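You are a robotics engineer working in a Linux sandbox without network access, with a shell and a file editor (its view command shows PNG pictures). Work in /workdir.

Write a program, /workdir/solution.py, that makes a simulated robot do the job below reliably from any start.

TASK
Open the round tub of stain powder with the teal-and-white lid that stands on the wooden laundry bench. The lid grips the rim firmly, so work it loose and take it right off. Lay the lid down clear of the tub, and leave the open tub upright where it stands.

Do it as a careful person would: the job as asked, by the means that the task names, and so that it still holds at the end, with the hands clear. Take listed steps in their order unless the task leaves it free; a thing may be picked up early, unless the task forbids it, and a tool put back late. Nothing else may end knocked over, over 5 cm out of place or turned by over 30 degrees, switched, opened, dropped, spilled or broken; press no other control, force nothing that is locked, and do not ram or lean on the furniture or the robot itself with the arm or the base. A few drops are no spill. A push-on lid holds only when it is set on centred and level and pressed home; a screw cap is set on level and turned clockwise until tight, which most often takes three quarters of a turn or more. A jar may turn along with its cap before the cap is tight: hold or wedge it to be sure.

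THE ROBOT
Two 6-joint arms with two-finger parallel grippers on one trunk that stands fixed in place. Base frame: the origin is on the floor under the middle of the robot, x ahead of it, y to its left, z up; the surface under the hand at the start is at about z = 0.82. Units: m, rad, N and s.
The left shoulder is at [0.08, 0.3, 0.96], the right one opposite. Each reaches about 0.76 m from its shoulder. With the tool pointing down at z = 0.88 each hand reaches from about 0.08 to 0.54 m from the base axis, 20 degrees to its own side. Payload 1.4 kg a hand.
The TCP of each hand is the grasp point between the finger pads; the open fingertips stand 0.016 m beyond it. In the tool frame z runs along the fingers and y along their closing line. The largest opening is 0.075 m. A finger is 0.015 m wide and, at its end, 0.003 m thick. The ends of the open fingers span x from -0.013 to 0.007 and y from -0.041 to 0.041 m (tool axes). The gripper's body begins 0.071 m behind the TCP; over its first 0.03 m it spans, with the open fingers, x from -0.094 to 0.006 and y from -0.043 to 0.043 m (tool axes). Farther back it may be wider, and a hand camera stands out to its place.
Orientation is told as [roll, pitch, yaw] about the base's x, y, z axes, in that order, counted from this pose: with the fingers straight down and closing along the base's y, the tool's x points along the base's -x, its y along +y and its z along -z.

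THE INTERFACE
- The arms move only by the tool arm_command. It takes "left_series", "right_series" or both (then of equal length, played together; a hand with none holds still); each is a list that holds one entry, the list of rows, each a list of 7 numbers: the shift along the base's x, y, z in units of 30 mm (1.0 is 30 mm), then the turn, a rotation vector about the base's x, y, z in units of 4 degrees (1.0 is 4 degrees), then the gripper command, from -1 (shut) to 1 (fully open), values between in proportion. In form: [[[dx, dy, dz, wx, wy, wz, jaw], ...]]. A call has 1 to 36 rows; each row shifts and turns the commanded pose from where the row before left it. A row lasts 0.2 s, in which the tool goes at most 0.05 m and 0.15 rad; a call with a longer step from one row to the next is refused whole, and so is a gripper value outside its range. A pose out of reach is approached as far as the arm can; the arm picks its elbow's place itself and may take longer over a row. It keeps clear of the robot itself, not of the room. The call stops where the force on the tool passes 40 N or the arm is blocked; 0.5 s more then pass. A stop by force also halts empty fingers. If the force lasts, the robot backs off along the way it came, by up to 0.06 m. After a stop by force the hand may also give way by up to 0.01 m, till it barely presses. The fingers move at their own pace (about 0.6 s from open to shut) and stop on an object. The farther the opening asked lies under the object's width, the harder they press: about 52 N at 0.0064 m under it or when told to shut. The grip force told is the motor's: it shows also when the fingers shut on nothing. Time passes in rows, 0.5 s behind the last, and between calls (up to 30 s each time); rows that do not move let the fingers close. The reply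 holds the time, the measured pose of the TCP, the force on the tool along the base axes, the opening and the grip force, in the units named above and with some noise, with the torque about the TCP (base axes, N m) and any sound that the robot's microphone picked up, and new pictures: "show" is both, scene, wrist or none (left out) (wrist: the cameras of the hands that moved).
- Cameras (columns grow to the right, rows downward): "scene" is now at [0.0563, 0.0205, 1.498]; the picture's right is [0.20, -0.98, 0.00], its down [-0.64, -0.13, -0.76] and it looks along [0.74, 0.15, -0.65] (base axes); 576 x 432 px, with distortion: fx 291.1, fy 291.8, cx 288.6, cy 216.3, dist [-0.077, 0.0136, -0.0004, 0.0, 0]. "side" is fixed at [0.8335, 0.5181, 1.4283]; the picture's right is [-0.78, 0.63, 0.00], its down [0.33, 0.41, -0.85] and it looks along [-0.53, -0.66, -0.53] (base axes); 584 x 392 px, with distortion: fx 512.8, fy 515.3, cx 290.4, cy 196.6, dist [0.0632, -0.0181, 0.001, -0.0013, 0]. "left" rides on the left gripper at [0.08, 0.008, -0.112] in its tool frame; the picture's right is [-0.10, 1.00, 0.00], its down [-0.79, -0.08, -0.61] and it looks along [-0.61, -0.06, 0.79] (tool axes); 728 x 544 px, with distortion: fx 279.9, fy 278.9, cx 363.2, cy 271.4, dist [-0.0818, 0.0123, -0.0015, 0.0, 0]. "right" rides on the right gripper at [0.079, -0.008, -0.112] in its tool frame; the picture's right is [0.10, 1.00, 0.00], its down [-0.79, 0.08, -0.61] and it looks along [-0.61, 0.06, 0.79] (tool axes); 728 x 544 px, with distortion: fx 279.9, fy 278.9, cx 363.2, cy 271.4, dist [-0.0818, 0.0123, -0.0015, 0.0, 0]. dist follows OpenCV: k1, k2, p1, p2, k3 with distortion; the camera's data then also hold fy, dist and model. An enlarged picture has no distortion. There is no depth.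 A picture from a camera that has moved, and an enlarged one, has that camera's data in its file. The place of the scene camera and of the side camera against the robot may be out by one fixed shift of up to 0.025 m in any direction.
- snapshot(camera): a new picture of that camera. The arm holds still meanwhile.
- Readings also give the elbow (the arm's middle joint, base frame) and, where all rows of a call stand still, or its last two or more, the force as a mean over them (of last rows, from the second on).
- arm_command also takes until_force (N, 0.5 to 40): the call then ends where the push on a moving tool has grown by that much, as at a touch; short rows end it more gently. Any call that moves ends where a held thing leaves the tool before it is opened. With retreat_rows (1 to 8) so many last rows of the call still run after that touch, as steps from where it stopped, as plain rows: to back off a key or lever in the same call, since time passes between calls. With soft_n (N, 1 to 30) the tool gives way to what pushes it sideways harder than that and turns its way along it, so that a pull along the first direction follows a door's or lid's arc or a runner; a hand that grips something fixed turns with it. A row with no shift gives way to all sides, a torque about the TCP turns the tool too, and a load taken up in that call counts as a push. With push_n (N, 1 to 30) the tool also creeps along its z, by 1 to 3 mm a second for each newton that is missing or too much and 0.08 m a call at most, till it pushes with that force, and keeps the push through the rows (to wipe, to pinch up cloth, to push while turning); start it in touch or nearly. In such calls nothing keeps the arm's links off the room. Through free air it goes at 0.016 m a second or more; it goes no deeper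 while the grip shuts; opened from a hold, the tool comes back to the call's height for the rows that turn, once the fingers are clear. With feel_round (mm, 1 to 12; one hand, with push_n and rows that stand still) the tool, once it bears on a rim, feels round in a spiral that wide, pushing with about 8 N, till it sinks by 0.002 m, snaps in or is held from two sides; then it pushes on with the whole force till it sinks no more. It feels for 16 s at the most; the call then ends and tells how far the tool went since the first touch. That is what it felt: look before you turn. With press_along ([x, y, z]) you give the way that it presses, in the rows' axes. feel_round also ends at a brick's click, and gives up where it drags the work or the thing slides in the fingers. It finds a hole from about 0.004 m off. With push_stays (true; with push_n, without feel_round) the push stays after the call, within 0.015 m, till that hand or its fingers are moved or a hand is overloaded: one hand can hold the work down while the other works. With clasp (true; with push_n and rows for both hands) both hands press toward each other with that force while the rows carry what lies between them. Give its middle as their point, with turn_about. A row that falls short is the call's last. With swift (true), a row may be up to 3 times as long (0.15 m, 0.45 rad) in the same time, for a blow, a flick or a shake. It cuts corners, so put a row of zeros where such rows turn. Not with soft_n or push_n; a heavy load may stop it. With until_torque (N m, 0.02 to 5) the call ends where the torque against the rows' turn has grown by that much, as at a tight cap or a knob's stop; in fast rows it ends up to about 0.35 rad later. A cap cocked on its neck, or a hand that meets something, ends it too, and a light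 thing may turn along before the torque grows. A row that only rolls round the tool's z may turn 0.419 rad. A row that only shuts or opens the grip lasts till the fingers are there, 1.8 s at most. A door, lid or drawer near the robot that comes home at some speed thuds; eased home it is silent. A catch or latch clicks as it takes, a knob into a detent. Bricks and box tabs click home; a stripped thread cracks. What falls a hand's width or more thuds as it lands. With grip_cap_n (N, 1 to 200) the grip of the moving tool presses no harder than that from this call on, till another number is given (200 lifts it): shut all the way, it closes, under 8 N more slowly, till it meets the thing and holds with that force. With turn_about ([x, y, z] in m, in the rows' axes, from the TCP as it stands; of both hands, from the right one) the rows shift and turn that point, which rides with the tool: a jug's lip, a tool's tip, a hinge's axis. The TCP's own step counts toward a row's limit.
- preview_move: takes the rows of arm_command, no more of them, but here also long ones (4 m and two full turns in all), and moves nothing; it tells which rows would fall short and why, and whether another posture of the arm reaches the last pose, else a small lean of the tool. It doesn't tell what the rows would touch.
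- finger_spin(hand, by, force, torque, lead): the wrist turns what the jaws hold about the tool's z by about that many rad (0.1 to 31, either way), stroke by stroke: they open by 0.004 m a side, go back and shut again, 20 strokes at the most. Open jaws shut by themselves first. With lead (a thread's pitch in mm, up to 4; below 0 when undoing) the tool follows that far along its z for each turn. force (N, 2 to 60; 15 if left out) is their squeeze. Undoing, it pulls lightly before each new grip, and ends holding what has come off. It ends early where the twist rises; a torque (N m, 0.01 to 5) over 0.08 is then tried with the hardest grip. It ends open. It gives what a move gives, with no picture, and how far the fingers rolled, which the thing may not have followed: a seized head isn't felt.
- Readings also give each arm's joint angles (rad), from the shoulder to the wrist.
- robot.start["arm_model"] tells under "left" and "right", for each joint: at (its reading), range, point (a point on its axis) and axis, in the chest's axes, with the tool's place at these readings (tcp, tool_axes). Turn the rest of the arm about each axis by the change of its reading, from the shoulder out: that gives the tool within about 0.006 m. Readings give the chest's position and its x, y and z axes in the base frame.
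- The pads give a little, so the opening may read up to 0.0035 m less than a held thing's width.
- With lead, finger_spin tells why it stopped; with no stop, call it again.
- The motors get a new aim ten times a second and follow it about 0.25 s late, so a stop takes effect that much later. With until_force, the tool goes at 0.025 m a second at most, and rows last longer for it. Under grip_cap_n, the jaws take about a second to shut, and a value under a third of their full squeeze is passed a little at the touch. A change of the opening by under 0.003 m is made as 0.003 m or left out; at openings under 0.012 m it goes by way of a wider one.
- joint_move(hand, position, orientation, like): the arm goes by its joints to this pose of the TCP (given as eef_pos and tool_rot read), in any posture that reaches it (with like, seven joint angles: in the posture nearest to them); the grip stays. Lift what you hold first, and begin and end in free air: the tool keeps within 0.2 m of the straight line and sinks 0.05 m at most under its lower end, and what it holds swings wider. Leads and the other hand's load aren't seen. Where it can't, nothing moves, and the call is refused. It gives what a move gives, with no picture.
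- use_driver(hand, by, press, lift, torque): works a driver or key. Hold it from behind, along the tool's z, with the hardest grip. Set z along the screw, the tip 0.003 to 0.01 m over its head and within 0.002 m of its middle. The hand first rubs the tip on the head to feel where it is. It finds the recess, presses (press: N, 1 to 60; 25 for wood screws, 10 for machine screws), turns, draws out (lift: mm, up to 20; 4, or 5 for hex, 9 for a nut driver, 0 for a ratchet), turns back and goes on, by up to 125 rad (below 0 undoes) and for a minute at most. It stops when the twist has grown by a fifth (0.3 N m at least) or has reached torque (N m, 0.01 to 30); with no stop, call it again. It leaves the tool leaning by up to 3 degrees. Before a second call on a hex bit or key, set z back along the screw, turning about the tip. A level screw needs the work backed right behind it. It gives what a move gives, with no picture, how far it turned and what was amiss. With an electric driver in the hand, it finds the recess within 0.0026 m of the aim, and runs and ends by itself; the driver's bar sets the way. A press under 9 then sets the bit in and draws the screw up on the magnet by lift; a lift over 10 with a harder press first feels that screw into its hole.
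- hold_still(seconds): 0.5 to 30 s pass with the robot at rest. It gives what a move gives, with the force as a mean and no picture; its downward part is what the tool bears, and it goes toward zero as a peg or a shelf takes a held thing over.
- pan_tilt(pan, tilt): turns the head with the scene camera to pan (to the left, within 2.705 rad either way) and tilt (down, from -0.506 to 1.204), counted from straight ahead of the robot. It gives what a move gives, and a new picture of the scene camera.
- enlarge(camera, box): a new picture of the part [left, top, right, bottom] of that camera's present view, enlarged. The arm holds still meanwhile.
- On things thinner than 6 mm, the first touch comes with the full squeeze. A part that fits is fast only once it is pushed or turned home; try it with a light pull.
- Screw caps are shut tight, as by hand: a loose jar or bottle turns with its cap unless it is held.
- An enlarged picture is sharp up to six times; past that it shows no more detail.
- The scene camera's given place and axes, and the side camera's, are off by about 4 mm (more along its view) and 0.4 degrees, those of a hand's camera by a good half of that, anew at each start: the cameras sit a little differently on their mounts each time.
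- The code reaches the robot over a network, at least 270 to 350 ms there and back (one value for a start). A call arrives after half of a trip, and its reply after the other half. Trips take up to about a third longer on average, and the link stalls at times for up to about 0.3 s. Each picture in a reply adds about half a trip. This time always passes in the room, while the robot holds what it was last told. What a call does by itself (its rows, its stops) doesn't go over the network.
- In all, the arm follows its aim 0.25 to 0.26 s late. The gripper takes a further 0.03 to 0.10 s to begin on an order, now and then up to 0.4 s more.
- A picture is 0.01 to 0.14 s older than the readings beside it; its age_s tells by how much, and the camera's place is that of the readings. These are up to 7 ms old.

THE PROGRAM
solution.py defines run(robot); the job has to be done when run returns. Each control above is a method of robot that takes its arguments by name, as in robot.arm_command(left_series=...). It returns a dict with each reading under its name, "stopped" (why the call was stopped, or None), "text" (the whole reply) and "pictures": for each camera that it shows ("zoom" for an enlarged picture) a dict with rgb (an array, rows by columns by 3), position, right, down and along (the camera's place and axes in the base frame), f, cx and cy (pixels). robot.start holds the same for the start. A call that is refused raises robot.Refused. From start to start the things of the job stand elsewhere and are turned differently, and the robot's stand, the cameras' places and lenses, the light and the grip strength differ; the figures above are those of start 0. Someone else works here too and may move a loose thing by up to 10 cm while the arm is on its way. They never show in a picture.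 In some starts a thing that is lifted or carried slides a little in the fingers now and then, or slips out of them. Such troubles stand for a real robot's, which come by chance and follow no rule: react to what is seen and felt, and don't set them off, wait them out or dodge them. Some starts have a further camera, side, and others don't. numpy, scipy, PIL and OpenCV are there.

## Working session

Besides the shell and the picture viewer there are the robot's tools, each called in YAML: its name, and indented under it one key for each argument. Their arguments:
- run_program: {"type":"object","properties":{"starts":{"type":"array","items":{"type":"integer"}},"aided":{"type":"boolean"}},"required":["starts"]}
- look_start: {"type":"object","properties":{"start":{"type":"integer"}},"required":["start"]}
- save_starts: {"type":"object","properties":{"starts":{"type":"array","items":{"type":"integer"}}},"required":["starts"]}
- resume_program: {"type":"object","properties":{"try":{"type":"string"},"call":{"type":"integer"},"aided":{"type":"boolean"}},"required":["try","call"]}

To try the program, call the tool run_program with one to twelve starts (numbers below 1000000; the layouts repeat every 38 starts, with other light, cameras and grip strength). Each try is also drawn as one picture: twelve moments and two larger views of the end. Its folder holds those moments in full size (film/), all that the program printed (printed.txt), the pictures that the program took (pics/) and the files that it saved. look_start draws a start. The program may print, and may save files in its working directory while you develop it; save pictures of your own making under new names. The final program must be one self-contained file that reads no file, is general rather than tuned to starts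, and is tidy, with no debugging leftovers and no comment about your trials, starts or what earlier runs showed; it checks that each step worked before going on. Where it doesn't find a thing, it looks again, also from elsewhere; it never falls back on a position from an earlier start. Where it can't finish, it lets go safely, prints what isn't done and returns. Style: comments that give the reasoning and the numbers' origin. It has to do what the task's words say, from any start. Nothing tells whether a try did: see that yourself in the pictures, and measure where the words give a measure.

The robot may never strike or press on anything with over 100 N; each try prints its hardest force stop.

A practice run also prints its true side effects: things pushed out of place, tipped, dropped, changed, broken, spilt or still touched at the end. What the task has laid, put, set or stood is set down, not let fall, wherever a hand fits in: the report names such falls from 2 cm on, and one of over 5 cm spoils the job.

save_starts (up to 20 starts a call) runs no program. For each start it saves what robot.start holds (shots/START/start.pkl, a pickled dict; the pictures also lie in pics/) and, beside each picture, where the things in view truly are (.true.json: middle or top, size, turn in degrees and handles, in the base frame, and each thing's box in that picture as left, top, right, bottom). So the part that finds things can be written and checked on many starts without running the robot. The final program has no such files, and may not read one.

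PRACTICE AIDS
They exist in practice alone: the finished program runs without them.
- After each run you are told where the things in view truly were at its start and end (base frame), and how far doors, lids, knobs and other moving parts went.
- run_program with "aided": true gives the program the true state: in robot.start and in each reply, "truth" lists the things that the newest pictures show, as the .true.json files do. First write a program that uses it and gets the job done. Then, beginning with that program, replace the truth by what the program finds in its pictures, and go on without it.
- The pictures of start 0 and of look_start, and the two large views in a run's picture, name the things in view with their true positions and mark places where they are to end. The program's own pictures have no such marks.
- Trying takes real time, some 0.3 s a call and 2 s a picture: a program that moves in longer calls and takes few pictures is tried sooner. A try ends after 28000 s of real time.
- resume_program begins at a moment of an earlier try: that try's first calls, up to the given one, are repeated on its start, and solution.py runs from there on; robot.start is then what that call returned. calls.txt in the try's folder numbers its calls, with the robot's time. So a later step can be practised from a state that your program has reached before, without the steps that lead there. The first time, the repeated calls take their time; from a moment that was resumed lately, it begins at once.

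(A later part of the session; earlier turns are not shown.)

```bash
cd /workdir && cat mk.sh && wc -l src/*.py && cat src/a_base.py src/b_rig.py
```

```text
#!/bin/bash
# mk.sh: with debug lines; mk.sh final: without
if [ "$1" = final ]; then cat src/*.py | grep -v '#D$' > solution.py; else cat src/*.py dbg.py > solution.py; fi
python3 lint.py
  127 src/a_base.py
  116 src/b_rig.py
  102 src/c1_scene.py
  145 src/c2_fit.py
  132 src/d_plan.py
  308 src/e_job.py
  930 total
"""Open the snap-lid tub of stain powder and lay the lid on the bench.

The lid (112 mm) and the tub (about 100 mm) are both wider than the jaws (75 mm), so neither can
be gripped across. One hand (the prop) backs the tub with the V of its open fingers. From the
other side, the second hand (the prier) presses its lower fingertip on the tub's wall and opens
its jaws: the upper finger pushes the lid's lip up while friction at the lower one holds the tub
down. The two forces cancel within the hand, so nothing tips the tub and nothing flies when the
lid pops. The prier then pinches the loose lid's edge, lifts it off and lays it on bare bench.

The arms' readings are off by up to 2 cm and several degrees, so each hand is aligned by its own
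camera. Units are m, rad and N; names ending in _DEG are in degrees.
"""
from collections import namedtuple

import cv2
import numpy as np
from scipy.spatial.transform import Rotation

# ---- The things, measured in pictures ----------------------------------------------------------
BENCH_Z = 0.82        # given with the job
LID_R, LID_H = 0.0555, 0.010
LIP_R = 0.0533        # where the lid's dark underside ends, seen from below
TUB_H = 0.129         # bench to the top of the seated lid
WALL_R_TOP, WALL_R_FOOT = 0.0517, 0.0464   # the wall's radius under the lip and at the bench
LABEL_TOP, LABEL_FOOT = 0.0158, 0.126      # the label's edges, down from the lid's top
LID_TOP_Z = BENCH_Z + TUB_H

# ---- The robot ---------------------------------------------------------------------------------
HANDS = ("left", "right")
SIDE = {"left": 1, "right": -1}
MAX_GAP = 0.075
TIP_Z = 0.016         # fingertips beyond the TCP
JOINTS = [0, 1, 3, 4, 5, 6]                # the third of the seven readings is no real joint
# The joints act as springs (N m / rad): read force against the command's offset.
JOINT_STIFFNESS = np.array([80.0, 80.0, 80.0, 10.0, 10.0, 10.0])
# The shoulder and the elbow bear the arm's weight: they stick, then jump by up to 15 mm.
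SMOOTH_JOINTS = np.array([1.0, 0.0, 0.0, 1.0, 1.0, 1.0])
LOOSE_LEVER = 0.03    # weighs a turn against a shift where the place matters more
TOOL_DOWN = np.diag([-1.0, 1.0, -1.0])     # tool axes at roll = pitch = yaw = 0
UP = np.array([0.0, 0.0, 1.0])


class Trouble(Exception):
    """A step did not work."""


class Stopped(Trouble):
    """The robot ended a move early."""


# ---- Geometry ----------------------------------------------------------------------------------
def unit(v):
    return np.asarray(v, float) / np.linalg.norm(v, axis=-1, keepdims=True)


def turn(rotvec):
    return cv2.Rodrigues(np.asarray(rotvec, float))[0]


def turn_between(start, end):
    return Rotation.from_matrix(end @ start.T).as_rotvec()


def heading(azimuth_deg, dip_deg=0.0):
    """Unit vector at this azimuth (from x toward y), dipping below the level."""
    azimuth, dip = np.radians([azimuth_deg, dip_deg])
    return np.array([np.cos(azimuth) * np.cos(dip), np.sin(azimuth) * np.cos(dip), -np.sin(dip)])


def axes_from(z, y):
    """Axes (as columns) with this z, and y as near to the given one as can be."""
    z = unit(z)
    y = unit(y - z * (y @ z))
    return np.column_stack([np.cross(y, z), y, z])


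def wall_radius(depth):
    """The tub's radius so far under the lid's top."""
    return WALL_R_TOP + (WALL_R_FOOT - WALL_R_TOP) * (depth - LID_H) / (TUB_H - LID_H)


class Kinematics:
    """One arm's chain, from the model that the robot gives. A pose is (position, axes)."""

    def __init__(self, start, hand):
        model, chest = start["arm_model"][hand], np.array(start["chest position"])
        self.zero = np.array(model["at"])[JOINTS]
        self.low, self.high = np.array(model["range"])[JOINTS].T
        self.points = np.array(model["point"])[JOINTS] + chest
        self.axes = unit(np.array(model["axis"])[JOINTS])
        self.tcp = np.array(model["tcp"]) + chest
        self.tool = Rotation.from_matrix(np.array(model["tool_axes"]).T).as_matrix()

    def chain(self, q):
        """The tool's pose and the Jacobian at these joint angles."""
        rot, shift, points, axes = np.eye(3), np.zeros(3), [], []
        for point, axis, angle in zip(self.points, self.axes, q - self.zero):
            points.append(rot @ point + shift)
            axes.append(rot @ axis)
            step = turn(axis * angle)
            shift, rot = shift + rot @ (point - step @ point), rot @ step
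        tcp, axes = rot @ self.tcp + shift, np.array(axes)
        return (tcp, rot @ self.tool), np.vstack([np.cross(axes, tcp - points).T, axes.T])

    def pose(self, q):
        return self.chain(q)[0]

    def solve(self, pose, q, lever=0.2, movable=1.0):
        """Joint angles near q for this pose, and how far they fall short; a turn counts as the
        way that it makes at the end of `lever`."""
        weight = np.repeat([1, lever], 3)
        for _ in range(40):
            (tcp, axes), jac = self.chain(q)
            miss = np.r_[pose[0] - tcp, turn_between(axes, pose[1])] * weight
            if np.linalg.norm(miss) < 2e-5:
                break
            jac = jac * weight[:, None] * movable
            step = jac.T @ np.linalg.solve(jac @ jac.T + 1e-4 * np.eye(6), miss)
            q = np.clip(q + step / max(1.0, np.abs(step).max() / 0.4), self.low, self.high)
        return q, np.linalg.norm(miss)

    def wind_up(self, q, force, at):
        """Joint offsets by which the springs press with this force at this point (tool axes)."""
        (_, axes), jac = self.chain(q)
        return jac.T @ np.r_[force, np.cross(axes @ at, force)] / JOINT_STIFFNESS


# ---- Moving ------------------------------------------------------------------------------------
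class Rig:
    """Both arms. Rows are steps of the commanded pose, so that pose is tracked here."""

    def __init__(self, robot):
        self.robot, self.reply, self.heard = robot, robot.start, ""
        self.kin = {hand: Kinematics(robot.start, hand) for hand in HANDS}
        self.aim = {hand: self.joints(hand) for hand in HANDS}
        self.opening = {hand: MAX_GAP for hand in HANDS}

    def joints(self, hand):
        """The joint angles, refined by the tool's pose, which is read more finely."""
        rough = np.array(self.reply[hand + "_joint angles"])[JOINTS]
        return self.kin[hand].solve(self.pose(hand), rough)[0]

    def pose(self, hand):
        axes = Rotation.from_euler("xyz", self.reply[hand + "_tool_rot"]).as_matrix() @ TOOL_DOWN
        return np.array(self.reply[hand + "_eef_pos"]), axes

    def gap(self, hand):
        return self.reply[hand + "_finger_gap"]

    def solve(self, hand, pose, near=None):
        """Joint angles for this pose. At a joint's end the attitude gives way, not the place."""
        q = self.kin[hand].solve(pose, self.aim[hand] if near is None else near)[0]
        q, miss = self.kin[hand].solve(pose, q, LOOSE_LEVER)
        if miss > 0.008:
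            raise Trouble(f"the {hand} arm cannot reach {np.round(pose[0], 3)}")
        return q

    def move(self, aims, gaps=None, step=0.025, rest=1):
        """Go to these joint angles, at most `step` m a row, both arms together."""
        self.opening.update(gaps or {})
        goals = {hand: self.aim[hand] for hand in gaps or {}}
        goals.update({hand: np.clip(q, self.kin[hand].low, self.kin[hand].high)
                      for hand, q in aims.items()})
        count = max(self._row_count(hand, goal, step) for hand, goal in goals.items())
        ways = {hand: self._way(hand, goal, count) + [goal] * rest for hand, goal in goals.items()}
        for first in range(0, count + rest, 36):                # a call takes 36 rows
            parts = {hand: way[first:first + 37] for hand, way in ways.items()}
            series = {hand + "_series": [self._rows(hand, part)] for hand, part in parts.items()}
            self._take(self.robot.arm_command(**series))
            if self.reply["stopped"]:
                self.aim.update({hand: self.joints(hand) for hand in goals})
                raise Stopped(self.reply["stopped"])
            self.aim.update({hand: part[-1] for hand, part in parts.items()})
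            log(self)  #D

    def _way(self, hand, goal, count):
        """Joint angles, row by row. The TCP keeps to a straight line; the attitude follows the
        joints' own straight way, which stays within their ranges."""
        kin, way = self.kin[hand], np.linspace(self.aim[hand], goal, count + 1)
        line = np.linspace(kin.pose(way[0])[0], kin.pose(goal)[0], count + 1)
        return [kin.solve((tcp, kin.pose(q)[1]), q, LOOSE_LEVER)[0] for q, tcp in zip(way, line)]

    def _row_count(self, hand, goal, step):
        """Rows needed so that none shifts more than `step` or turns more than 0.11 rad."""
        poses = [self.kin[hand].pose(q) for q in self._way(hand, goal, 8)]
        need = max(max(np.linalg.norm(b[0] - a[0]) / step,
                       np.linalg.norm(turn_between(a[1], b[1])) / 0.11)
                   for a, b in zip(poses, poses[1:]))
        return max(1, int(np.ceil(8 * need - 0.05)))

    def _rows(self, hand, way):
        poses = [self.kin[hand].pose(q) for q in way]
        jaw = float(np.clip(2 * self.opening[hand] / MAX_GAP - 1, -1, 1))
        return [((b[0] - a[0]) / 0.03).tolist()
                + (np.degrees(turn_between(a[1], b[1])) / 4).tolist() + [jaw]
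                for a, b in zip(poses, poses[1:])]

    def go(self, poses, gaps=None, step=0.025, postures=None):
        """Move to these poses, in the `postures` if given."""
        near = postures or self.aim
        goals = {hand: self.solve(hand, pose, near[hand]) for hand, pose in poses.items()}
        self.move(goals, gaps, step)

    def trim(self, poses, gaps=None, step=0.004):
        """A short, exact move by the smooth joints alone, at the cost of a few degrees."""
        self.move({hand: self.kin[hand].solve(pose, self.joints(hand), LOOSE_LEVER,
                                              SMOOTH_JOINTS)[0]
                   for hand, pose in poses.items()}, gaps, step)

    def inch(self, hand, shift, gaps=None, step=0.004):
        """Trim this hand by so much from where it is."""
        tcp, axes = self.pose(hand)
        self.trim({hand: (tcp + shift, axes)}, gaps, step)

    def shift(self, shifts, gaps=None, step=0.025):
        """Shift the hands from where they are aimed, as far as they reach."""
        aims = {}
        for hand, shift in shifts.items():
            tcp, axes = self.kin[hand].pose(self.aim[hand])
            aims[hand] = self.kin[hand].solve((tcp + shift, axes), self.aim[hand], LOOSE_LEVER)[0]
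        self.move(aims, gaps, step)

    def relax(self, *hands):
        """Aim these hands at where they are, so that they press on nothing."""
        self.move({hand: self.joints(hand) for hand in hands}, step=0.012)

    def lag(self, hand):
        """How far the hand reads above its aim."""
        return self.pose(hand)[0][2] - self.kin[hand].pose(self.aim[hand])[0][2]

    def picture(self, camera):
        pic = balanced(self._take(self.robot.snapshot(camera=camera))["pictures"][camera])
        if camera in HANDS:
            pic["clear"] = past_fingers(pic, self.pose(camera), self.gap(camera))
        return pic

    def turn_head(self, pan, tilt):
        return balanced(self._take(self.robot.pan_tilt(pan=pan, tilt=tilt))["pictures"]["scene"])

    def _take(self, reply):
        self.reply = {**self.reply, **reply}
        self.heard += " ".join(line for line in reply["text"].splitlines() if "heard" in line)
        return reply
```

```bash
cd /workdir && cat src/c1_scene.py src/c2_fit.py
```

```text
# ---- Seeing ------------------------------------------------------------------------------------
CELL = 0.002          # the grid of the plan, which covers all that the arms reach
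PLAN = np.stack(np.meshgrid(np.arange(0.15, 0.95, CELL), np.arange(-0.6, 0.6, CELL),
                            indexing="ij"), -1)
RANDOM = np.random.default_rng(0)
RED, RED_OVER_GREEN, ANY_COLOUR = np.array([[1, 0, 0], [1, -1, 0], [0, 0, 0]])
LID_ON, LID_AJAR, LID_OFF = 1.0, 0.0, -1.0     # how much teal at the lid's seat speaks for a pose


def project(pic, points):
    """Pixels of these points; those behind the camera or far outside its view go off picture."""
    rel = np.asarray(points, float) - pic["position"]
    depth = np.maximum(rel @ pic["along"], 1e-6)
    x, y = rel @ pic["right"] / depth, rel @ pic["down"] / depth
    r2 = np.minimum(x * x + y * y, 4.0)
    k1, k2, p1, p2, k3 = pic["dist"]
    gain = 1 + k1 * r2 + k2 * r2 ** 2 + k3 * r2 ** 3
    u = x * gain + 2 * p1 * x * y + p2 * (r2 + 2 * x * x)
    v = y * gain + 2 * p2 * x * y + p1 * (r2 + 2 * y * y)
    pixels = np.stack([pic["cx"] + pic["f"] * u, pic["cy"] + pic["fy"] * v], -1)
    return np.where(r2[..., None] < 4.0, pixels, -1000.0)


def sample(image, pixels, outside=0.0):
    """The image's values at these pixels, interpolated."""
    flat = pixels.reshape(-1, 2).astype(np.float32)
    padded = np.pad(flat, ((0, -len(flat) % 1024), (0, 0))).reshape(-1, 1024, 2)
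    values = cv2.remap(np.asarray(image, np.float32), padded, None, cv2.INTER_LINEAR,
                       borderMode=cv2.BORDER_CONSTANT, borderValue=outside)
    depth = image.shape[2:]
    return values.reshape((-1,) + depth)[:len(flat)].reshape(pixels.shape[:-1] + depth)


def balanced(pic):
    """The picture without its colour cast. Ranked from cool to warm, the pixels between the few
    blue things and the wood are the greys of the room and of the robot itself."""
    small = cv2.resize(pic["rgb"], None, fx=0.25, fy=0.25, interpolation=cv2.INTER_AREA)
    colours = small.reshape(-1, 3) + 1.0
    ranked = colours[np.argsort(colours[:, 0] / colours[:, 2])]
    grey = ranked[int(0.2 * len(ranked)):int(0.45 * len(ranked))].mean(0)
    return {**pic, "rgb": (pic["rgb"] * grey[1] / grey).astype(np.float32)}


def tealness(rgb):
    """1 on the lid and the label, whose green and blue are alike and well above their red (by
    0.13 of the sum or more, less under glare); 0 on grey, blue and wood."""
    red, green, blue = np.moveaxis(rgb, -1, 0)
    excess = (np.minimum(green, blue) - red - 0.7 * np.abs(green - blue)) / (rgb.sum(-1) + 25)
    return np.clip((excess - 0.02) / 0.07, 0, 1)


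def past_fingers(pic, pose, gap):
    """A mask for a hand's picture: 0 on its own two wedge-shaped fingers, 1 elsewhere."""
    wedge = np.array([(x, gap / 2 + y, z)
                      for z, far, thick in ((TIP_Z + 0.002, -0.005, 0.004), (-0.03, -0.03, 0.025))
                      for x in (far, 0.007) for y in (-0.001, thick)])
    mask = np.ones(pic["rgb"].shape[:2], np.float32)
    for side in (-1, 1):
        corners = project(pic, pose[0] + wedge * [1, side, 1] @ pose[1].T).astype(np.int32)
        cv2.fillConvexPoly(mask, cv2.convexHull(corners), 0)
    return mask


def plan_view(pic, z):
    """The picture laid onto the level plane at this height."""
    return sample(pic["rgb"], project(pic, np.dstack([PLAN, np.full(PLAN.shape[:2], z)])))


def ring_mean(image, inner, outer):
    """At each cell of a plan view, the mean over a ring about it."""
    steps = np.arange(-int(outer / CELL), int(outer / CELL) + 1) * CELL
    radius = np.hypot(*np.meshgrid(steps, steps))
    kernel = ((radius >= inner) & (radius <= outer)).astype(np.float32)
    return cv2.filter2D(image.astype(np.float32), -1, kernel / kernel.sum())


def find_lid(pic):
    """The middle of the lid's upper face, or None: a teal ring round an 80 mm white disc or,
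    upside down, a teal disc. Its size tells whether it is on the tub or on the bench. It scores
    over 0.9 at the right height, under 0.7 at the wrong one."""
    finds = []
    for z in (LID_TOP_Z, BENCH_Z + LID_H):
        view = plan_view(pic, z)
        teal = tealness(view)
        pale = (1 - teal) * (view.min(-1) > np.maximum(0.6 * view.max(-1), 40))
        underside = ring_mean(teal, 0, 0.038) * (1 - ring_mean(teal, 0.061, 0.068))
        score = ring_mean(teal, 0.043, 0.053) * np.maximum(ring_mean(pale, 0, 0.038), underside)
        finds.append((score.max(), *PLAN.reshape(-1, 2)[score.argmax()], z))
    score, *middle = max(finds)
    find_lid.finds = finds  #D
    return np.array(middle) if score > 0.72 else None


def bare_bench(pic, top):
    """Which cells of the plan show bare wood: the tint found round the tub, in light or shade."""
    shades = np.log(cv2.blur(plan_view(pic, BENCH_Z), (3, 3)) + 5)
    tint = shades[..., ::2] - shades[..., 1:2]
    apart = np.linalg.norm(PLAN - top[:2], axis=-1)
    wood = np.median(tint[(apart > 0.08) & (apart < 0.12)], axis=0)
    return np.linalg.norm(tint - wood, axis=-1) < 0.45 * np.linalg.norm(wood)


def around(pic, top, axis):
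    """Axes with z along this axis and x toward the camera, and the camera's place in them."""
    toward = pic["position"] - top
    axes = axes_from(axis, np.cross(axis, toward))
    return axes, toward @ axes


def circle(radius, depth, angles):
    """Points at these angles on a circle about z, so far under the origin."""
    angles, radius, depth = np.broadcast_arrays(angles, radius, depth)
    return np.stack([radius * np.cos(angles), radius * np.sin(angles), -depth], -1)


def tilt_doubt(lid):
    """How far the tub's axis may be from the one expected. The tilt toward the camera shows
    best in the seated lid's width; while the lid is ajar, the last one found is kept."""
    return 0.002 if lid == LID_AJAR else 0.06


def search_tub(pic, top, axis, reach, lid):
    """Guesses (top, axis) for the tub within `reach` of `top`: random poses are rated by the
    colours that they predict, and the best are scattered ever less widely. Every round gives
    some, as the last ones may all have taken the tub's shadow for its foot."""
    axes, camera = around(pic, top, axis)
    ends = np.array([-1, 1]) * np.arccos(LID_R / camera[0])
    front = np.linspace(-0.75, 0.75, 9) * ends[1]
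    skirt, band, strip = LID_H / 2, (LID_H + LABEL_TOP) / 2, LABEL_TOP + 0.003
    blurred = cv2.GaussianBlur(pic["rgb"], (0, 0), 1.0)
    teal = tealness(blurred)
    # The label's foot mirrors the bench and is dull green; shadow on wood is as dark, but red.
    red, green = blurred[..., 0], blurred[..., 1]
    dark = np.clip((90 - red) / 40, 0, 1) * np.clip((green / (red + 5) - 0.72) / 0.15, 0, 1)
    clues = [(teal, circle(LID_R, skirt, front), lid),
             (teal, circle(WALL_R_TOP, strip, front), 1.0),
             (teal, circle(WALL_R_TOP, band, front), -1.0),
             (teal, circle(LID_R + 0.003, skirt, ends), -1.0),
             (teal, circle(WALL_R_TOP + 0.003, strip, ends), -1.0),
             (dark, circle(WALL_R_FOOT, LABEL_FOOT - 0.004, front), 0.7),
             (dark, circle(WALL_R_FOOT + 0.004, TUB_H + 0.004, front), -0.7)]
    spread = np.array([reach, reach, 0.03, 2 * tilt_doubt(lid), 2 * tilt_doubt(lid)])
    poses, guesses = RANDOM.uniform(-1, 1, (20000, 5)) * spread, [np.zeros(5)]
    for share in (0.2, 0.14, 0.1, 0.07, 0.05, 0.03, 0):
        shift, tilt = poses[:, None, :3], poses[:, None, 3:] @ np.eye(3)[:2]
        score = sum(weight * sample(image, project(
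            pic, top + (points + shift + np.cross(tilt, points)) @ axes.T)).mean(1)
            for image, points, weight in clues)
        best = poses[np.argsort(-score)[:150]]
        poses = np.tile(best, (20, 1)) + RANDOM.normal(size=(3000, 5)) * spread * share
        poses[:150] = best
        guesses.extend(best[RANDOM.integers(0, 40, 3)])
    return [(top + axes @ pose[:3], turn(axes[:, :2] @ pose[3:]) @ axis) for pose in guesses]


def ring_edge(camera, radius, depth, light_side):
    """Edge model of a ring's near half, between teal, which has next to no red, and white."""
    angles = np.linspace(-0.85, 0.85, 25) * np.arccos(radius / camera[0])
    return circle(radius, depth, angles), circle(1, 0, angles + np.pi / 2), light_side * UP, RED


def side_edge(camera, radii, depths, colour):
    """Edge model of the outline, left and right."""
    angles = np.array([[-1], [1]]) * np.arccos(np.mean(radii) / camera[0])
    points = circle(radii, depths, angles).reshape(-1, 3)
    return points, UP, unit(points * [1, 1, 0]), colour


def tub_edges(camera):
    """The label's upper and lower edge, the wall's outline, the lid's lower edge and its outline.
    For each point: which edge, the place, the tangent, a way across, the colour that rises so."""
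    depths = np.linspace(LABEL_TOP + 0.003, LABEL_FOOT - 0.003, 18)
    edges = [ring_edge(camera, wall_radius(LABEL_TOP), LABEL_TOP, 1),
             ring_edge(camera, wall_radius(LABEL_FOOT), LABEL_FOOT, -1),
             side_edge(camera, wall_radius(depths), depths, ANY_COLOUR),
             # From below, the lid's dark underside reaches in to the wall.
             ring_edge(camera, LID_R if -camera[2] < LID_H else LIP_R, LID_H, -1),
             side_edge(camera, LID_R, np.linspace(0.002, 0.007, 18), RED_OVER_GREEN)]
    kind = np.repeat(range(len(edges)), [len(edge[0]) for edge in edges])
    return kind, *np.hstack([np.broadcast_arrays(*edge) for edge in edges])


def find_edges(pic, shades, points, tangents, across, colours, span):
    """For each model point: its pixel, the edge's normal, the way along that to the strongest
    step within `span` pixels, and whether there is one."""
    pixels = project(pic, points)
    normals = unit((project(pic, points + 1e-3 * tangents) - pixels)[:, ::-1] * [1, -1] + 1e-9)
    normals[((project(pic, points + 1e-3 * across) - pixels) * normals).sum(1) < 0] *= -1
    ways = np.arange(-span - 1.5, span + 1.6, 0.5)
    lines = pixels[:, None] + ways[:, None] * normals[:, None]
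    profile = sample(shades, lines)
    rise = profile[:, 4:] - profile[:, :-4]
    strength = np.where(colours.any(1, keepdims=True), (rise * colours[:, None]).sum(-1),
                        np.linalg.norm(rise, axis=-1))
    rows, peak = np.arange(len(points)), strength[:, 1:-1].argmax(1) + 1
    before, at, after = (strength[rows, peak + i] for i in (-1, 0, 1))
    offsets = ways[peak + 2] + 0.25 * (after - before) / np.maximum(2 * at - before - after, 1e-6)
    in_view = sample(pic["clear"], lines).min(1) > 0.99
    return pixels, normals, offsets, in_view & (at > 0.06) & (at >= before) & (at >= after)


def fit_tub(pic, shades, top, axis, spans, lid):
    """Shift and tilt the tub until its edges lie on the picture's. Also returns, for each edge,
    the share of its points that agree. The lid's lower edge is only rated: loose, it is higher."""
    prior, moved = 1 / np.repeat([0.02, tilt_doubt(lid)], [3, 2]), np.zeros(5)
    for span in spans:
        axes, camera = around(pic, top, axis)
        kind, *vectors, colours = tub_edges(camera)
        arms, tangents, across = vectors @ axes.T
        pixels, normals, offsets, found = find_edges(
            pic, shades, top + arms, tangents, across, colours, span)
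        found &= (kind < 3) | (lid == LID_ON)
        motions = [*np.eye(3), np.cross(axes[:, 0], arms), np.cross(axes[:, 1], arms)]
        slopes = np.stack([((project(pic, top + arms + 1e-4 * motion) - pixels) * normals).sum(1)
                           for motion in motions], 1) / 1e-4
        step, used = np.zeros(5), found & (kind != 3)
        for scale in (span, span / 2, span / 4, span / 4):          # Cauchy weights
            weight = used / np.sqrt(1 + ((offsets - slopes @ step) / scale) ** 2) / 1.5
            step = np.linalg.lstsq(np.vstack([slopes * weight[:, None], np.diag(prior)]),
                                   np.r_[offsets * weight, -prior * moved], rcond=None)[0]
        moved += step
        top, axis = top + step[:3], turn(axes[:, :2] @ step[3:]) @ axis
    # Outlines are blurred and a loose lid sits higher: more leeway (pixels) than for the print.
    agrees = found & (np.abs(offsets) < np.array([1.2, 1.2, 2.2, 3.0, 2.2])[kind])
    fit_tub.last = pixels, agrees, found  #D
    return top, axis, np.bincount(kind, agrees) / np.bincount(kind)


def find_tub(pic, top, axis, reach, lid):
    """The tub (middle of the seated lid's top, axis) within `reach` of this guess in a hand's
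    picture, or None. `lid` is LID_ON, LID_AJAR or LID_OFF."""
    if np.linalg.norm(np.cross(pic["position"] - top, axis)) < 2 * LID_R:
        return None
    shades = cv2.GaussianBlur(np.log(pic["rgb"] + 15), (0, 0), 0.8)
    # Wide spans (pixels) pull in a poor guess; narrow ones keep a good one off nearby print.
    fits = [fit_tub(pic, shades, *guess, spans, lid)
            for guess in search_tub(pic, top, axis, reach, lid)
            for spans in ((8, 6, 4, 3), (4, 3, 3))]
    # Fingers hide a third of the label's top; a white outline may vanish on a pale wall.
    sound = [fit for fit in fits if np.all(fit[2][:3] > (0.4, 0.7, 0.25))]
    if not sound:
        return None
    best = max(sound, key=lambda fit: fit[2].sum())
    find_tub.shares = best[2]  #D
    return fit_tub(pic, shades, *best[:2], (3, 3), lid)[:2]
```

```bash
cd /workdir && cat src/d_plan.py src/e_job.py; cat dbg.py ed.py
```

```text
# ---- Where the hands go ------------------------------------------------------------------------
# Poses are relative to the middle of the lid's top until placed() puts them on the tub as seen.
# Depths are counted down from there.
PRY_DEPTH = 0.024     # of the lower tip: the shut jaws clear the lip by 8 mm
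PRY_GAP = 0.001
LEAN_DEG = 6          # nose-up against the tub: the wall's 2.6 degrees of taper and a margin
SQUEEZES = (16, 23, 29)     # a push fit takes 5 to 25 N to pull off, half of that at one side
PINCH_DEPTH = 0.02    # of the open lower tip: 8 mm under the lip
PINCH_DIP_DEG = 11    # about the slant of a lid whose near edge is over the rim
PROP_DEPTH = 0.028    # about opposite the prier's tip, and clear of the lid
PROP_DIP_DEG = 15     # keeps the camera, which hangs under this hand, 5 cm over the bench
PROP_POINT = np.array([-0.004, 0.0, TIP_Z])      # between the fingertips' upper corners
CARRY_HEIGHT = TUB_H + 0.07                # the slanting lid's far edge hangs 55 mm lower
VEE_POSTURE = np.array([0.1, 0.5, 1.9, -0.5, 0.7, -0.3])     # seeds for the joint angles
PRY_POSTURE = np.array([0.3, 0.9, 1.7, -1.2, 0.5, 1.6])
JOINT_ROOM = np.array([0.2, 0.2, 0.3, 0.15, 0.3, 0.15])      # wanted from each joint's end


def inward(hand, azimuth_deg, dip_deg=0.0):
    """A heading counted from straight ahead toward this hand's other side."""
    return heading(-SIDE[hand] * azimuth_deg, dip_deg)


def placed(pose, tub):
    top, axis = tub
    tilt = turn(np.cross(UP, axis))
    return top + tilt @ pose[0], tilt @ pose[1]


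def vee_pose(hand, azimuth_deg, back, dip_deg=PROP_DIP_DEG, on_lid=False):
    """The open fingers side by side, their tips `back` short of the wall or the lid's edge."""
    depth, radius = (0.006, LID_R) if on_lid else (PROP_DEPTH, wall_radius(PROP_DEPTH))
    level = inward(hand, azimuth_deg)
    axes = axes_from(inward(hand, azimuth_deg, dip_deg), np.cross(UP, level))
    chord = np.sqrt(radius ** 2 - (MAX_GAP / 2) ** 2)
    return -level * (chord + back) - UP * depth - axes @ PROP_POINT, axes


def lower_tip(hand, gap):
    """In tool axes, the end of the finger that is below in the prying attitude."""
    return np.array([0.0, SIDE[hand] * (gap / 2 + 0.0015), TIP_Z])


def pry_pose(hand, azimuth_deg, dip_deg, back, depth=PRY_DEPTH, gap=PRY_GAP):
    """One finger above the other, pointing at the tub's axis, the lower `back` from the wall."""
    axes = axes_from(inward(hand, azimuth_deg, dip_deg), -SIDE[hand] * UP)
    tip = -inward(hand, azimuth_deg) * (wall_radius(depth) + back) - UP * depth
    return tip - axes @ lower_tip(hand, gap), axes


def strain(kin, pose, seed, force=np.zeros(3), at=np.zeros(3)):
    """A cost for holding this pose and pressing from it: 0 in comfort, 10 and more at a joint's
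    end. A stretched elbow counts too, as its friction then moves the hand by a centimetre."""
    q, miss = kin.solve(pose, seed)
    cost = 4000 * miss + 8 * max(0.0, 1.1 - q[2])
    for angles in (q, q + kin.wind_up(q, force, at)):
        room = np.minimum(angles - kin.low, kin.high - angles)
        cost += 10 * (np.maximum(0.0, 1 - room / JOINT_ROOM) ** 2).sum()
    return cost


class Stance:
    """Which hand pries, and the headings of both, chosen by what the arms can reach.

    The prying finger holds only end-on: set askew, it slides off. The wrist's limits allow the
    nose-up attitude only at some headings; what it lacks is made up by tilting the tub. The
    prop's V takes a push from up to 47 degrees aside, but the straighter the better."""

    def __init__(self, kin, tubs):
        options = []
        for prier, prop in (HANDS, HANDS[::-1]):
            for push in range(55, 111, 5):
                force = SQUEEZES[-1] * inward(prier, push)
                pry_cost, dip = min(
                    (dip + LEAN_DEG + strain(
                        kin[prier], placed(pry_pose(prier, push, dip, 0.008), tubs[prier]),
                        PRY_POSTURE, force, lower_tip(prier, PRY_GAP)), dip)
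                    for dip in range(-LEAN_DEG, 5, 2))
                prop_cost, azimuth = min(
                    ((skew / 15) ** 2 + strain(
                        kin[prop], placed(vee_pose(prop, 180 - push - skew, 0.008), tubs[prop]),
                        VEE_POSTURE, -force, PROP_POINT), 180 - push - skew)
                    for skew in range(0, 50, 8))
                options.append((pry_cost + prop_cost, prier, prop, push, dip, azimuth))
        _, self.prier, self.prop, self.push_deg, self.dip_deg, self.prop_deg = min(options)
        self.push = inward(self.prier, self.push_deg)
        self.postures = {self.prier: PRY_POSTURE, self.prop: VEE_POSTURE}

    def pry_poses(self, back, depth=PRY_DEPTH):
        return {self.prier: pry_pose(self.prier, self.push_deg, self.dip_deg, back, depth),
                self.prop: vee_pose(self.prop, self.prop_deg, back)}

    def pinch_poses(self, back):
        """The prier's open jaws astride the lid's edge, and the prop's V behind the lid."""
        pinch = pry_pose(self.prier, self.push_deg, PINCH_DIP_DEG, back, PINCH_DEPTH, MAX_GAP)
        return {self.prier: pinch, self.prop: vee_pose(self.prop, self.prop_deg, back, on_lid=True)}


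def standoff_pose(kin, hand, top):
    """Pointing at the tub from 9 cm, where the hand's camera sees all of it; as level as is easy."""
    poses = [vee_pose(hand, azimuth, 0.09, dip) for azimuth in (45, 55, 65) for dip in (15, 22, 29)]
    return min(poses, key=lambda pose: strain(kin, placed(pose, (top, UP)), VEE_POSTURE)
               - 8 * pose[1][2, 2])


def lay_pose(hand, tub, place, height):
    """The jaws on the near edge of a lid that lies at `place`, raised by `height`."""
    offset, azimuth_deg, dip_deg = place
    axes = axes_from(inward(hand, azimuth_deg, dip_deg), -SIDE[hand] * UP)
    edge = -inward(hand, azimuth_deg) * LID_R + UP * (height - TUB_H + LID_H / 2)
    return placed((edge, axes), (tub[0] + offset, tub[1]))


def choose_place(kin, hand, tub, true_top, bare):
    """Where to lay the lid, as (offset from the tub, azimuth, dip), or None: on bare bench on
    this hand's side, some 7 cm clear of the tub. At a dip of 30 degrees or more, the fingertip
    reaches the bench before the hand's body."""
    room = cv2.distanceTransform(bare.astype(np.uint8), cv2.DIST_L2, 5) * CELL
    offsets = PLAN - true_top[:2]
    score = (np.minimum(room, LID_R + 0.04)
             - 0.2 * np.linalg.norm(offsets - [0, SIDE[hand] * 0.18], axis=-1))
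    score[(offsets[..., 1] * SIDE[hand] < 0.16) | (room < LID_R + 0.01)] = -1
    best = np.unravel_index(score.argmax(), score.shape)
    if score[best] < 0:
        return None
    places = [(np.r_[offsets[best], 0], azimuth, dip)
              for azimuth in range(10, 71, 15) for dip in (30, 40)]
    return min(places, key=lambda place: abs(place[1] - 40) / 15 + place[2] / 3 + sum(
        strain(kin, lay_pose(hand, tub, place, height), PRY_POSTURE)
        for height in (0, CARRY_HEIGHT)))


# ---- The job -----------------------------------------------------------------------------------
TRIES = 7
HIGH = 0.12           # over the standoff, a hand and its camera pass above the tub
LINE_UP = 0.013       # a hand's camera may put the tub up to 10 mm too far away
HEAD_VIEWS = ((0.0, 0.95), (0.5, 0.9), (-0.5, 0.9), (0.0, 1.2), (0.0, 0.6))    # pan, tilt

# The prier's lower tip: how far under the tub's top and from its axis, and how far nose-up.
Tip = namedtuple("Tip", "depth radius lean")


class Job:
    def __init__(self, robot):
        self.rig = Rig(robot)
        self.bare = np.zeros(PLAN.shape[:2], bool)      # bench seen bare in any picture
        self.top = None       # the seated lid's top by the head camera
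        self.tubs = {}        # the tub by each hand's camera, so in that arm's own readings
        self.standoffs, self.stance, self.place, self.touch = {}, None, None, {}
        self.loose, self.failed_pries = False, 0

    # -- Looking
    def head_pictures(self):
        """The head's present view, then as many others as are asked for."""
        yield self.rig.picture("scene")
        for view in HEAD_VIEWS:
            yield self.rig.turn_head(*view)

    def locate(self):
        """Where the lid's top is, be it on the tub or on the bench."""
        for pic in self.head_pictures():
            lid = find_lid(pic)
            if lid is not None:
                self.bare |= bare_bench(pic, lid)
                return lid
        raise Trouble("the lid is not in sight")

    def measure(self, hand, reach=0.02, lid=LID_ON):
        """The tub by this hand's camera, or None."""
        for wider in (0, 0.01, 0.02):
            tub = find_tub(self.rig.picture(hand), *self.tubs[hand], reach + wider, lid)
            if tub is not None:
                seen(self, hand, tub)  #D
                return tub
            say('   no fit', hand, wider)  #D
        return None

    def sight(self, hands=HANDS, reach=0.02, lid=LID_ON):
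        for hand in hands:
            tub = self.measure(hand, reach, lid)
            if tub is None:
                raise Trouble(f"the {hand} camera does not see the tub standing where it was")
            self.tubs[hand] = tub

    def gauge(self, lid=LID_ON):
        """The prier's lower tip against the tub, by that hand's camera."""
        hand = self.stance.prier
        self.sight([hand], lid=lid)
        (top, axis), (tcp, axes) = self.tubs[hand], self.rig.pose(hand)
        tip = tcp + axes @ lower_tip(hand, self.rig.gap(hand)) - top
        say(f"   depth {-tip@axis*1e3:.1f} out {(np.linalg.norm(np.cross(tip, axis))-wall_radius(-tip@axis))*1e3:.1f} lean {np.degrees(np.arcsin(axes[:, 2] @ axis)):.1f}")  #D
        return Tip(-tip @ axis, np.linalg.norm(np.cross(tip, axis)), np.arcsin(axes[:, 2] @ axis))

    def holds_lid(self):
        """The lid's 10 mm edge reads up to 3.5 mm less between the pads."""
        return (self.stance is not None and self.rig.opening[self.stance.prier] == 0
                and self.rig.gap(self.stance.prier) > 0.004)

    # -- Closing in
    def on_tub(self, poses):
        return {hand: placed(pose, self.tubs[hand]) for hand, pose in poses.items()}

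    def go(self, poses, gaps=None, **options):
        self.rig.go(self.on_tub(poses), gaps, **options)

    def withdraw(self):
        """Ease off, back away on the level, and rise until the tips are 5 cm above the tub."""
        rig = self.rig
        if self.tubs:
            rig.relax(*HANDS)
            rig.shift({hand: 0.04 * unit((rig.pose(hand)[0] - self.tubs[hand][0]) * [1, 1, 0])
                       for hand in HANDS}, step=0.008)
        rig.shift({hand: max(0.0, LID_TOP_Z + 0.05 - rig.pose(hand)[0][2]) * UP for hand in HANDS})

    def approach(self, top):
        """From above to 35 mm beside the tub, looking on the way, as it may have been moved."""
        rig = self.rig
        for _ in range(4):
            self.standoffs = {hand: standoff_pose(rig.kin[hand], hand, top) for hand in HANDS}
            rig.go({hand: placed(pose, (top + HIGH * UP, UP))
                    for hand, pose in self.standoffs.items()},
                   dict.fromkeys(HANDS, MAX_GAP), postures=dict.fromkeys(HANDS, VEE_POSTURE))
            aimed_at, top = top, self.locate()
            if np.linalg.norm(top - aimed_at) < 0.015:
                break
        self.top, self.tubs = top, dict.fromkeys(HANDS, (top, UP))
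        note(self, 'high')  #D
        self.go(self.standoffs)
        self.sight(reach=0.045)
        note(self, 'standoff')  #D
        stance = self.stance = Stance(rig.kin, self.tubs)
        say(np.round(top, 3), stance.prier, 'push', stance.push_deg, 'dip', stance.dip_deg, 'skew', 180 - stance.push_deg - stance.prop_deg)  #D
        self.go(stance.pry_poses(0.035), {stance.prier: PRY_GAP}, postures=stance.postures)
        self.sight(reach=0.025)
        note(self, '35mm')  #D

    def seat(self, poses, watchers):
        """Line both hands up, by the cameras of the `watchers`, and bring them into touch with
        the tub; `poses` gives their poses so far short of it."""
        self.go(poses(LINE_UP), step=0.008)
        for back in (LINE_UP, 0.0):
            self.sight(watchers)
            say('   miss', *(f'{h[0]} {((self.rig.pose(h)[0] - p[0]) * 1e3).round().astype(int)} {np.degrees(np.linalg.norm(turn_between(self.rig.pose(h)[1], p[1]))):.0f}' for h, p in self.on_tub(poses(LINE_UP)).items()))  #D
            self.rig.trim(self.on_tub(poses(back)))
        self.touch = dict(self.rig.aim)
        note(self, 'touch')  #D

    def press(self, squeeze, gap=PRY_GAP, opened=0.0, tilt=0.0, rest=1):
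        """Squeeze the tub between the hands by winding up the joints' springs. The prier's jaws
        are `opened` from `gap` about their lower tip; `tilt` leans the tub toward the prop."""
        rig, stance, aims = self.rig, self.stance, {}
        for hand, q in self.touch.items():
            tcp, axes = rig.kin[hand].pose(q)
            shift = tilt * (TUB_H - PRY_DEPTH) * stance.push
            if hand == stance.prier:
                # A tilted tub hangs on this finger with about half of its 5 N.
                at = lower_tip(hand, gap + opened)
                force = squeeze * stance.push + min(2.3, 60 * tilt) * UP
                shift += tilt * (WALL_R_TOP + WALL_R_FOOT) * UP + axes @ (lower_tip(hand, gap) - at)
            else:
                # Bearing down a little keeps the tub's foot from sliding.
                at, force = PROP_POINT, -squeeze * (stance.push + 0.15 * UP)
            q = rig.solve(hand, (tcp + shift, axes), q)
            aims[hand] = q + rig.kin[hand].wind_up(q, force, at)
        rig.move(aims, {stance.prier: gap + opened}, 0.012, rest)

    # -- The lid
    def pry(self):
        """Work the lid loose. Friction at the lower tip bears half of the squeeze; where that
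        is too little the tip slides down the wall, and the next try squeezes harder."""
        rig, stance = self.rig, self.stance
        squeeze = SQUEEZES[min(self.failed_pries, len(SQUEEZES) - 1)]
        self.seat(stance.pry_poses, HANDS)
        self.press(squeeze / 3)
        self.press(squeeze)
        note(self, f'N{squeeze}'); prop_gauge(self)  #D
        tilt = 0.0
        for _ in range(4):
            tip = self.gauge()
            lack = np.radians(LEAN_DEG) - tip.lean
            if lack < 0.025:
                break
            tilt = min(tilt + lack, 0.22)
            self.press(squeeze, tilt=tilt, rest=2)
        # The upper finger meets the lip at an opening of about depth - 15 mm. Small steps lift
        # the popped lid too little to unseat its skirt; the jaws may skip steps under 3 mm.
        rig.heard = ""
        for opened in np.arange(0.004, np.clip(tip.depth, 0.02, 0.035), 0.004):
            self.press(squeeze, opened=opened, tilt=tilt, rest=3)
            if "pop" in rig.heard:
                break
        # Without a pop, a lower tip that kept its place shows that the lid was loose already.
        self.loose = "pop" in rig.heard or self.gauge(LID_AJAR).depth < tip.depth + 0.003
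        note(self, f'opened{opened:.3f} tilt{np.degrees(tilt):.0f} loose {self.loose}')  #D
        self.failed_pries += not self.loose
        # The jaws shut before the hand moves, or the upper finger would drag the lid askew.
        self.press(squeeze, tilt=tilt, rest=3)
        for share in (1, 1 / 3, 0):
            self.press(share * squeeze)
        self.go(stance.pry_poses(0.03, PRY_DEPTH + 0.008), step=0.008)
        self.sight(reach=0.025)
        note(self, 'back')  #D

    def pick_place(self):
        """Choose the lid's place by where the tub stands now, if the hands do not hide that."""
        top, hand = find_lid(self.rig.picture("scene")), self.stance.prier
        if top is not None and top[2] == LID_TOP_Z:
            self.top = top
        self.place = choose_place(self.rig.kin[hand], hand, self.tubs[hand], self.top, self.bare)
        say('   place', top, self.place)  #D
        if self.place is None:
            raise Trouble("there is no bare place for the lid")

    def pinch(self):
        """Take the loose lid by its edge.

        The lip overhangs by under 4 mm, too little for a safe grip. So the lower finger raises
        the edge over the rim and slides in under it, while the prop keeps the lid from giving
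        way. The prop also centres a lid that sits askew."""
        rig, stance, hand = self.rig, self.stance, self.stance.prier
        self.go(stance.pinch_poses(0.03), {hand: MAX_GAP}, step=0.008)
        self.sight([hand], 0.025)
        self.seat(stance.pinch_poses, [hand])       # the raised prop cannot see the tub's foot
        # A bare touch: under a press, friction would lift the tub along with the rising finger.
        self.press(5, MAX_GAP)
        rig.relax(*HANDS)
        note(self, 'in', (hand,))  #D
        rig.picture(stance.prop)  #D
        wall = self.gauge()
        if wall.depth < LID_H + 0.001:
            raise Trouble("the finger is not under the lid's lip")
        # The jaws, far more exact than the arm, raise the tip to 8 mm over the rim. The hand
        # gives way by as much as its dip and the wall's taper bring the tip nearer.
        gap = max(MAX_GAP - 2 * (wall.depth + 0.008), 0.015)
        give = wall.depth * np.sin(np.radians(PINCH_DIP_DEG + 2.6))
        rig.inch(hand, -give * stance.push, {hand: gap}, 0.002)
        for _ in range(5):
            note(self, 'raised', (hand,))  #D
            tip = self.gauge(LID_AJAR)
            inside = wall.radius - tip.radius
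            if inside > 0.006:
                break
            if tip.depth > -0.003:
                rig.inch(hand, (tip.depth + 0.009) * UP)
            else:
                rig.inch(hand, (0.013 - inside) * stance.push)
        rig.relax(*HANDS)
        self.go({stance.prop: stance.pinch_poses(0.03)[stance.prop]}, step=0.008)
        rig.move({}, {hand: 0.0}, rest=4)
        note(self, 'pinch', (hand,))  #D

    def lift(self):
        """Lift the lid, and see that the tub stays behind."""
        rig, hand = self.rig, self.stance.prier
        if not self.holds_lid():
            raise Trouble("the jaws missed the lid")
        pinched = rig.aim[hand]
        rig.shift({hand: 0.035 * UP}, step=0.008)
        note(self, 'lift', (hand,))  #D
        tub = self.measure(hand, lid=LID_OFF)
        say('   apart', tub and (rig.pose(hand)[0] - tub[0]) @ tub[1])  #D
        # A lid that is still on the tub has its edge level with the tub's top.
        if tub is None or (rig.pose(hand)[0] - tub[0]) @ tub[1] < 0.02:
            self.loose = False
            rig.move({hand: pinched}, step=0.008)
            rig.relax(hand)
            rig.move({}, {hand: 0.03}, rest=3)
            raise Trouble("the lid did not come off the tub")

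    def sink(self, hand, free):
        """Lower the hand until it trails by 10 mm more than in `free` air: a touch of 3 N."""
        for _ in range(20):
            self.rig.shift({hand: -0.008 * UP}, step=0.004)
            say(f'{(self.rig.lag(hand)-free)*1e3:.0f}', end=' ')  #D
            if self.rig.lag(hand) - free > 0.01:
                return
        raise Trouble("the hand does not feel the bench")

    def lay(self):
        """Set the lid's far edge on the bench, let the near one down on the open lower finger
        and draw that out from under it."""
        rig, hand, prop = self.rig, self.stance.prier, self.stance.prop
        tub, (_, azimuth, dip) = self.tubs[hand], self.place
        rig.shift({hand: 0.015 * UP})
        rig.go({hand: lay_pose(hand, tub, self.place, CARRY_HEIGHT),
                prop: placed(self.standoffs[prop], self.tubs[prop])},
               step=0.02, postures=self.stance.postures)
        rig.picture(hand); note(self, 'over', (hand,))  #D
        slant = 2 * LID_R * np.sin(np.radians(dip))
        rig.go({hand: lay_pose(hand, tub, self.place, slant + 0.05)}, step=0.02)
        rig.shift({hand: -0.02 * UP}, step=0.004)       # friction settles to a steady lag
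        free = rig.lag(hand)
        self.sink(hand, free)
        note(self, 'edge', (hand,))  #D
        rig.relax(hand)
        rig.move({}, {hand: 0.034}, rest=3)             # room for the lid to swing level
        self.sink(hand, free)
        note(self, 'down', (hand,))  #D
        rig.shift({hand: -0.055 * inward(hand, azimuth) + 0.02 * UP}, step=0.006)
        note(self, 'out', (hand,))  #D
        self.sight([prop], 0.03, LID_OFF)

    def work(self):
        """Go on from whatever state the things are in."""
        if not self.holds_lid():
            self.withdraw()
            lid = self.locate()
            if lid[2] == LID_TOP_Z:
                self.approach(lid)
                for _ in SQUEEZES:
                    if not self.loose:
                        self.pry()
                self.pick_place()
                self.pinch()
                self.lift()
        if self.holds_lid():
            self.lay()
            self.withdraw()
        lid = self.locate()
        note(self, 'end'); say(lid)  #D
        if lid[2] == LID_TOP_Z:
            raise Trouble("the lid is still on the tub")
        if np.linalg.norm((lid - self.top)[:2]) < 2 * LID_R + 0.01:
            raise Trouble("the lid lies too near the tub")


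def run(robot):
    job = Job(robot)
    job.locate()
    note(job, 'start')  #D
    for _ in range(4):
        try:
            job.work()
            print("Done: the tub is open and its lid lies on the bench.")
            return
        except (Trouble, robot.Refused) as trouble:
            print(f"Hitch: {trouble}")
            note(job, f'HITCH {trouble}')  #D


def say(*a, **k):
    with open('dbg.txt', 'a') as f:
        print(*a, file=f, **k)


def note(job, tag, hands=()):
    r = job.rig.reply
    o = ' '.join(f"{t['name'][-3:]} {' '.join(f'{c*1e3:.0f}' for c in t['centre'])} y{t['yaw']:.0f} t{t['tilt']}" for t in r.get('truth') or [] if t['name'] in ('lid', 'stain powder tub'))
    if o == getattr(job, 'o', ''): o = ''
    elif o: job.o = o
    s = []
    for h in hands:
        p, R = job.rig.pose(h); cp, cR = job.rig.kin[h].pose(job.rig.aim[h])
        s.append(f"e{np.linalg.norm(p-cp)*1e3:.0f} ez{(p-cp)[2]*1e3:.0f} gap{r[h+'_finger_gap']*1e3:.0f}")
    say(f"{tag} t{r['t']:.0f}", *s, o, job.rig.heard if job.rig.heard != getattr(job, 'h', '') else ''); job.h = job.rig.heard


def log(rig):
    import json, inspect
    with open('log.jsonl', 'a') as f:
        f.write(json.dumps(dict(t=rig.reply['t'], by=[x.function for x in inspect.stack(0)[2:5]], **{h: [rig.aim[h].tolist(), rig.joints(h).tolist()] for h in HANDS})) + '\n')


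def seen(job, hand, tub):
    import json, inspect
    r = job.rig.reply
    tr = [t['centre'] for t in r.get('truth') or [] if t['name'] == 'stain powder tub']
    with open('seen.jsonl', 'a') as f:
        f.write(json.dumps(dict(t=r['t'], hand=hand, by=[x.function for x in inspect.stack(0)[3:5]], top=tub[0].tolist(), axis=tub[1].tolist(), true=tr, cam=list(map(float, r['pictures'][hand]['position'])), tcp=job.rig.pose(hand)[0].tolist())) + '\n')


def prop_gauge(job):
    h = job.stance.prop
    tub = job.measure(h)
    if tub:
        p, R = job.rig.pose(h)
        tips = [p + R @ (PROP_POINT + [0, s * MAX_GAP / 2, 0]) - tub[0] for s in (-1, 1)]
        say('   prop', *(f"d{-t@tub[1]*1e3:.0f} out{(np.linalg.norm(np.cross(t, tub[1]))-wall_radius(-t@tub[1]))*1e3:.1f}" for t in tips))
def sub(f,a,b):
    t=open(f).read(); assert t.count(a)==1,(f,a,t.count(a)); open(f,'w').write(t.replace(a,b))
def cut(f,a,b,new):
    t=open(f).read(); assert t.count(a)==1,(f,a,t.count(a)); i=t.index(a); j=t.index(b,i); open(f,'w').write(t[:i]+new+t[j:])
A,B,C1,C2,D,J=('src/'+n+'.py' for n in 'a_base b_rig c1_scene c2_fit d_plan e_job'.split())
```

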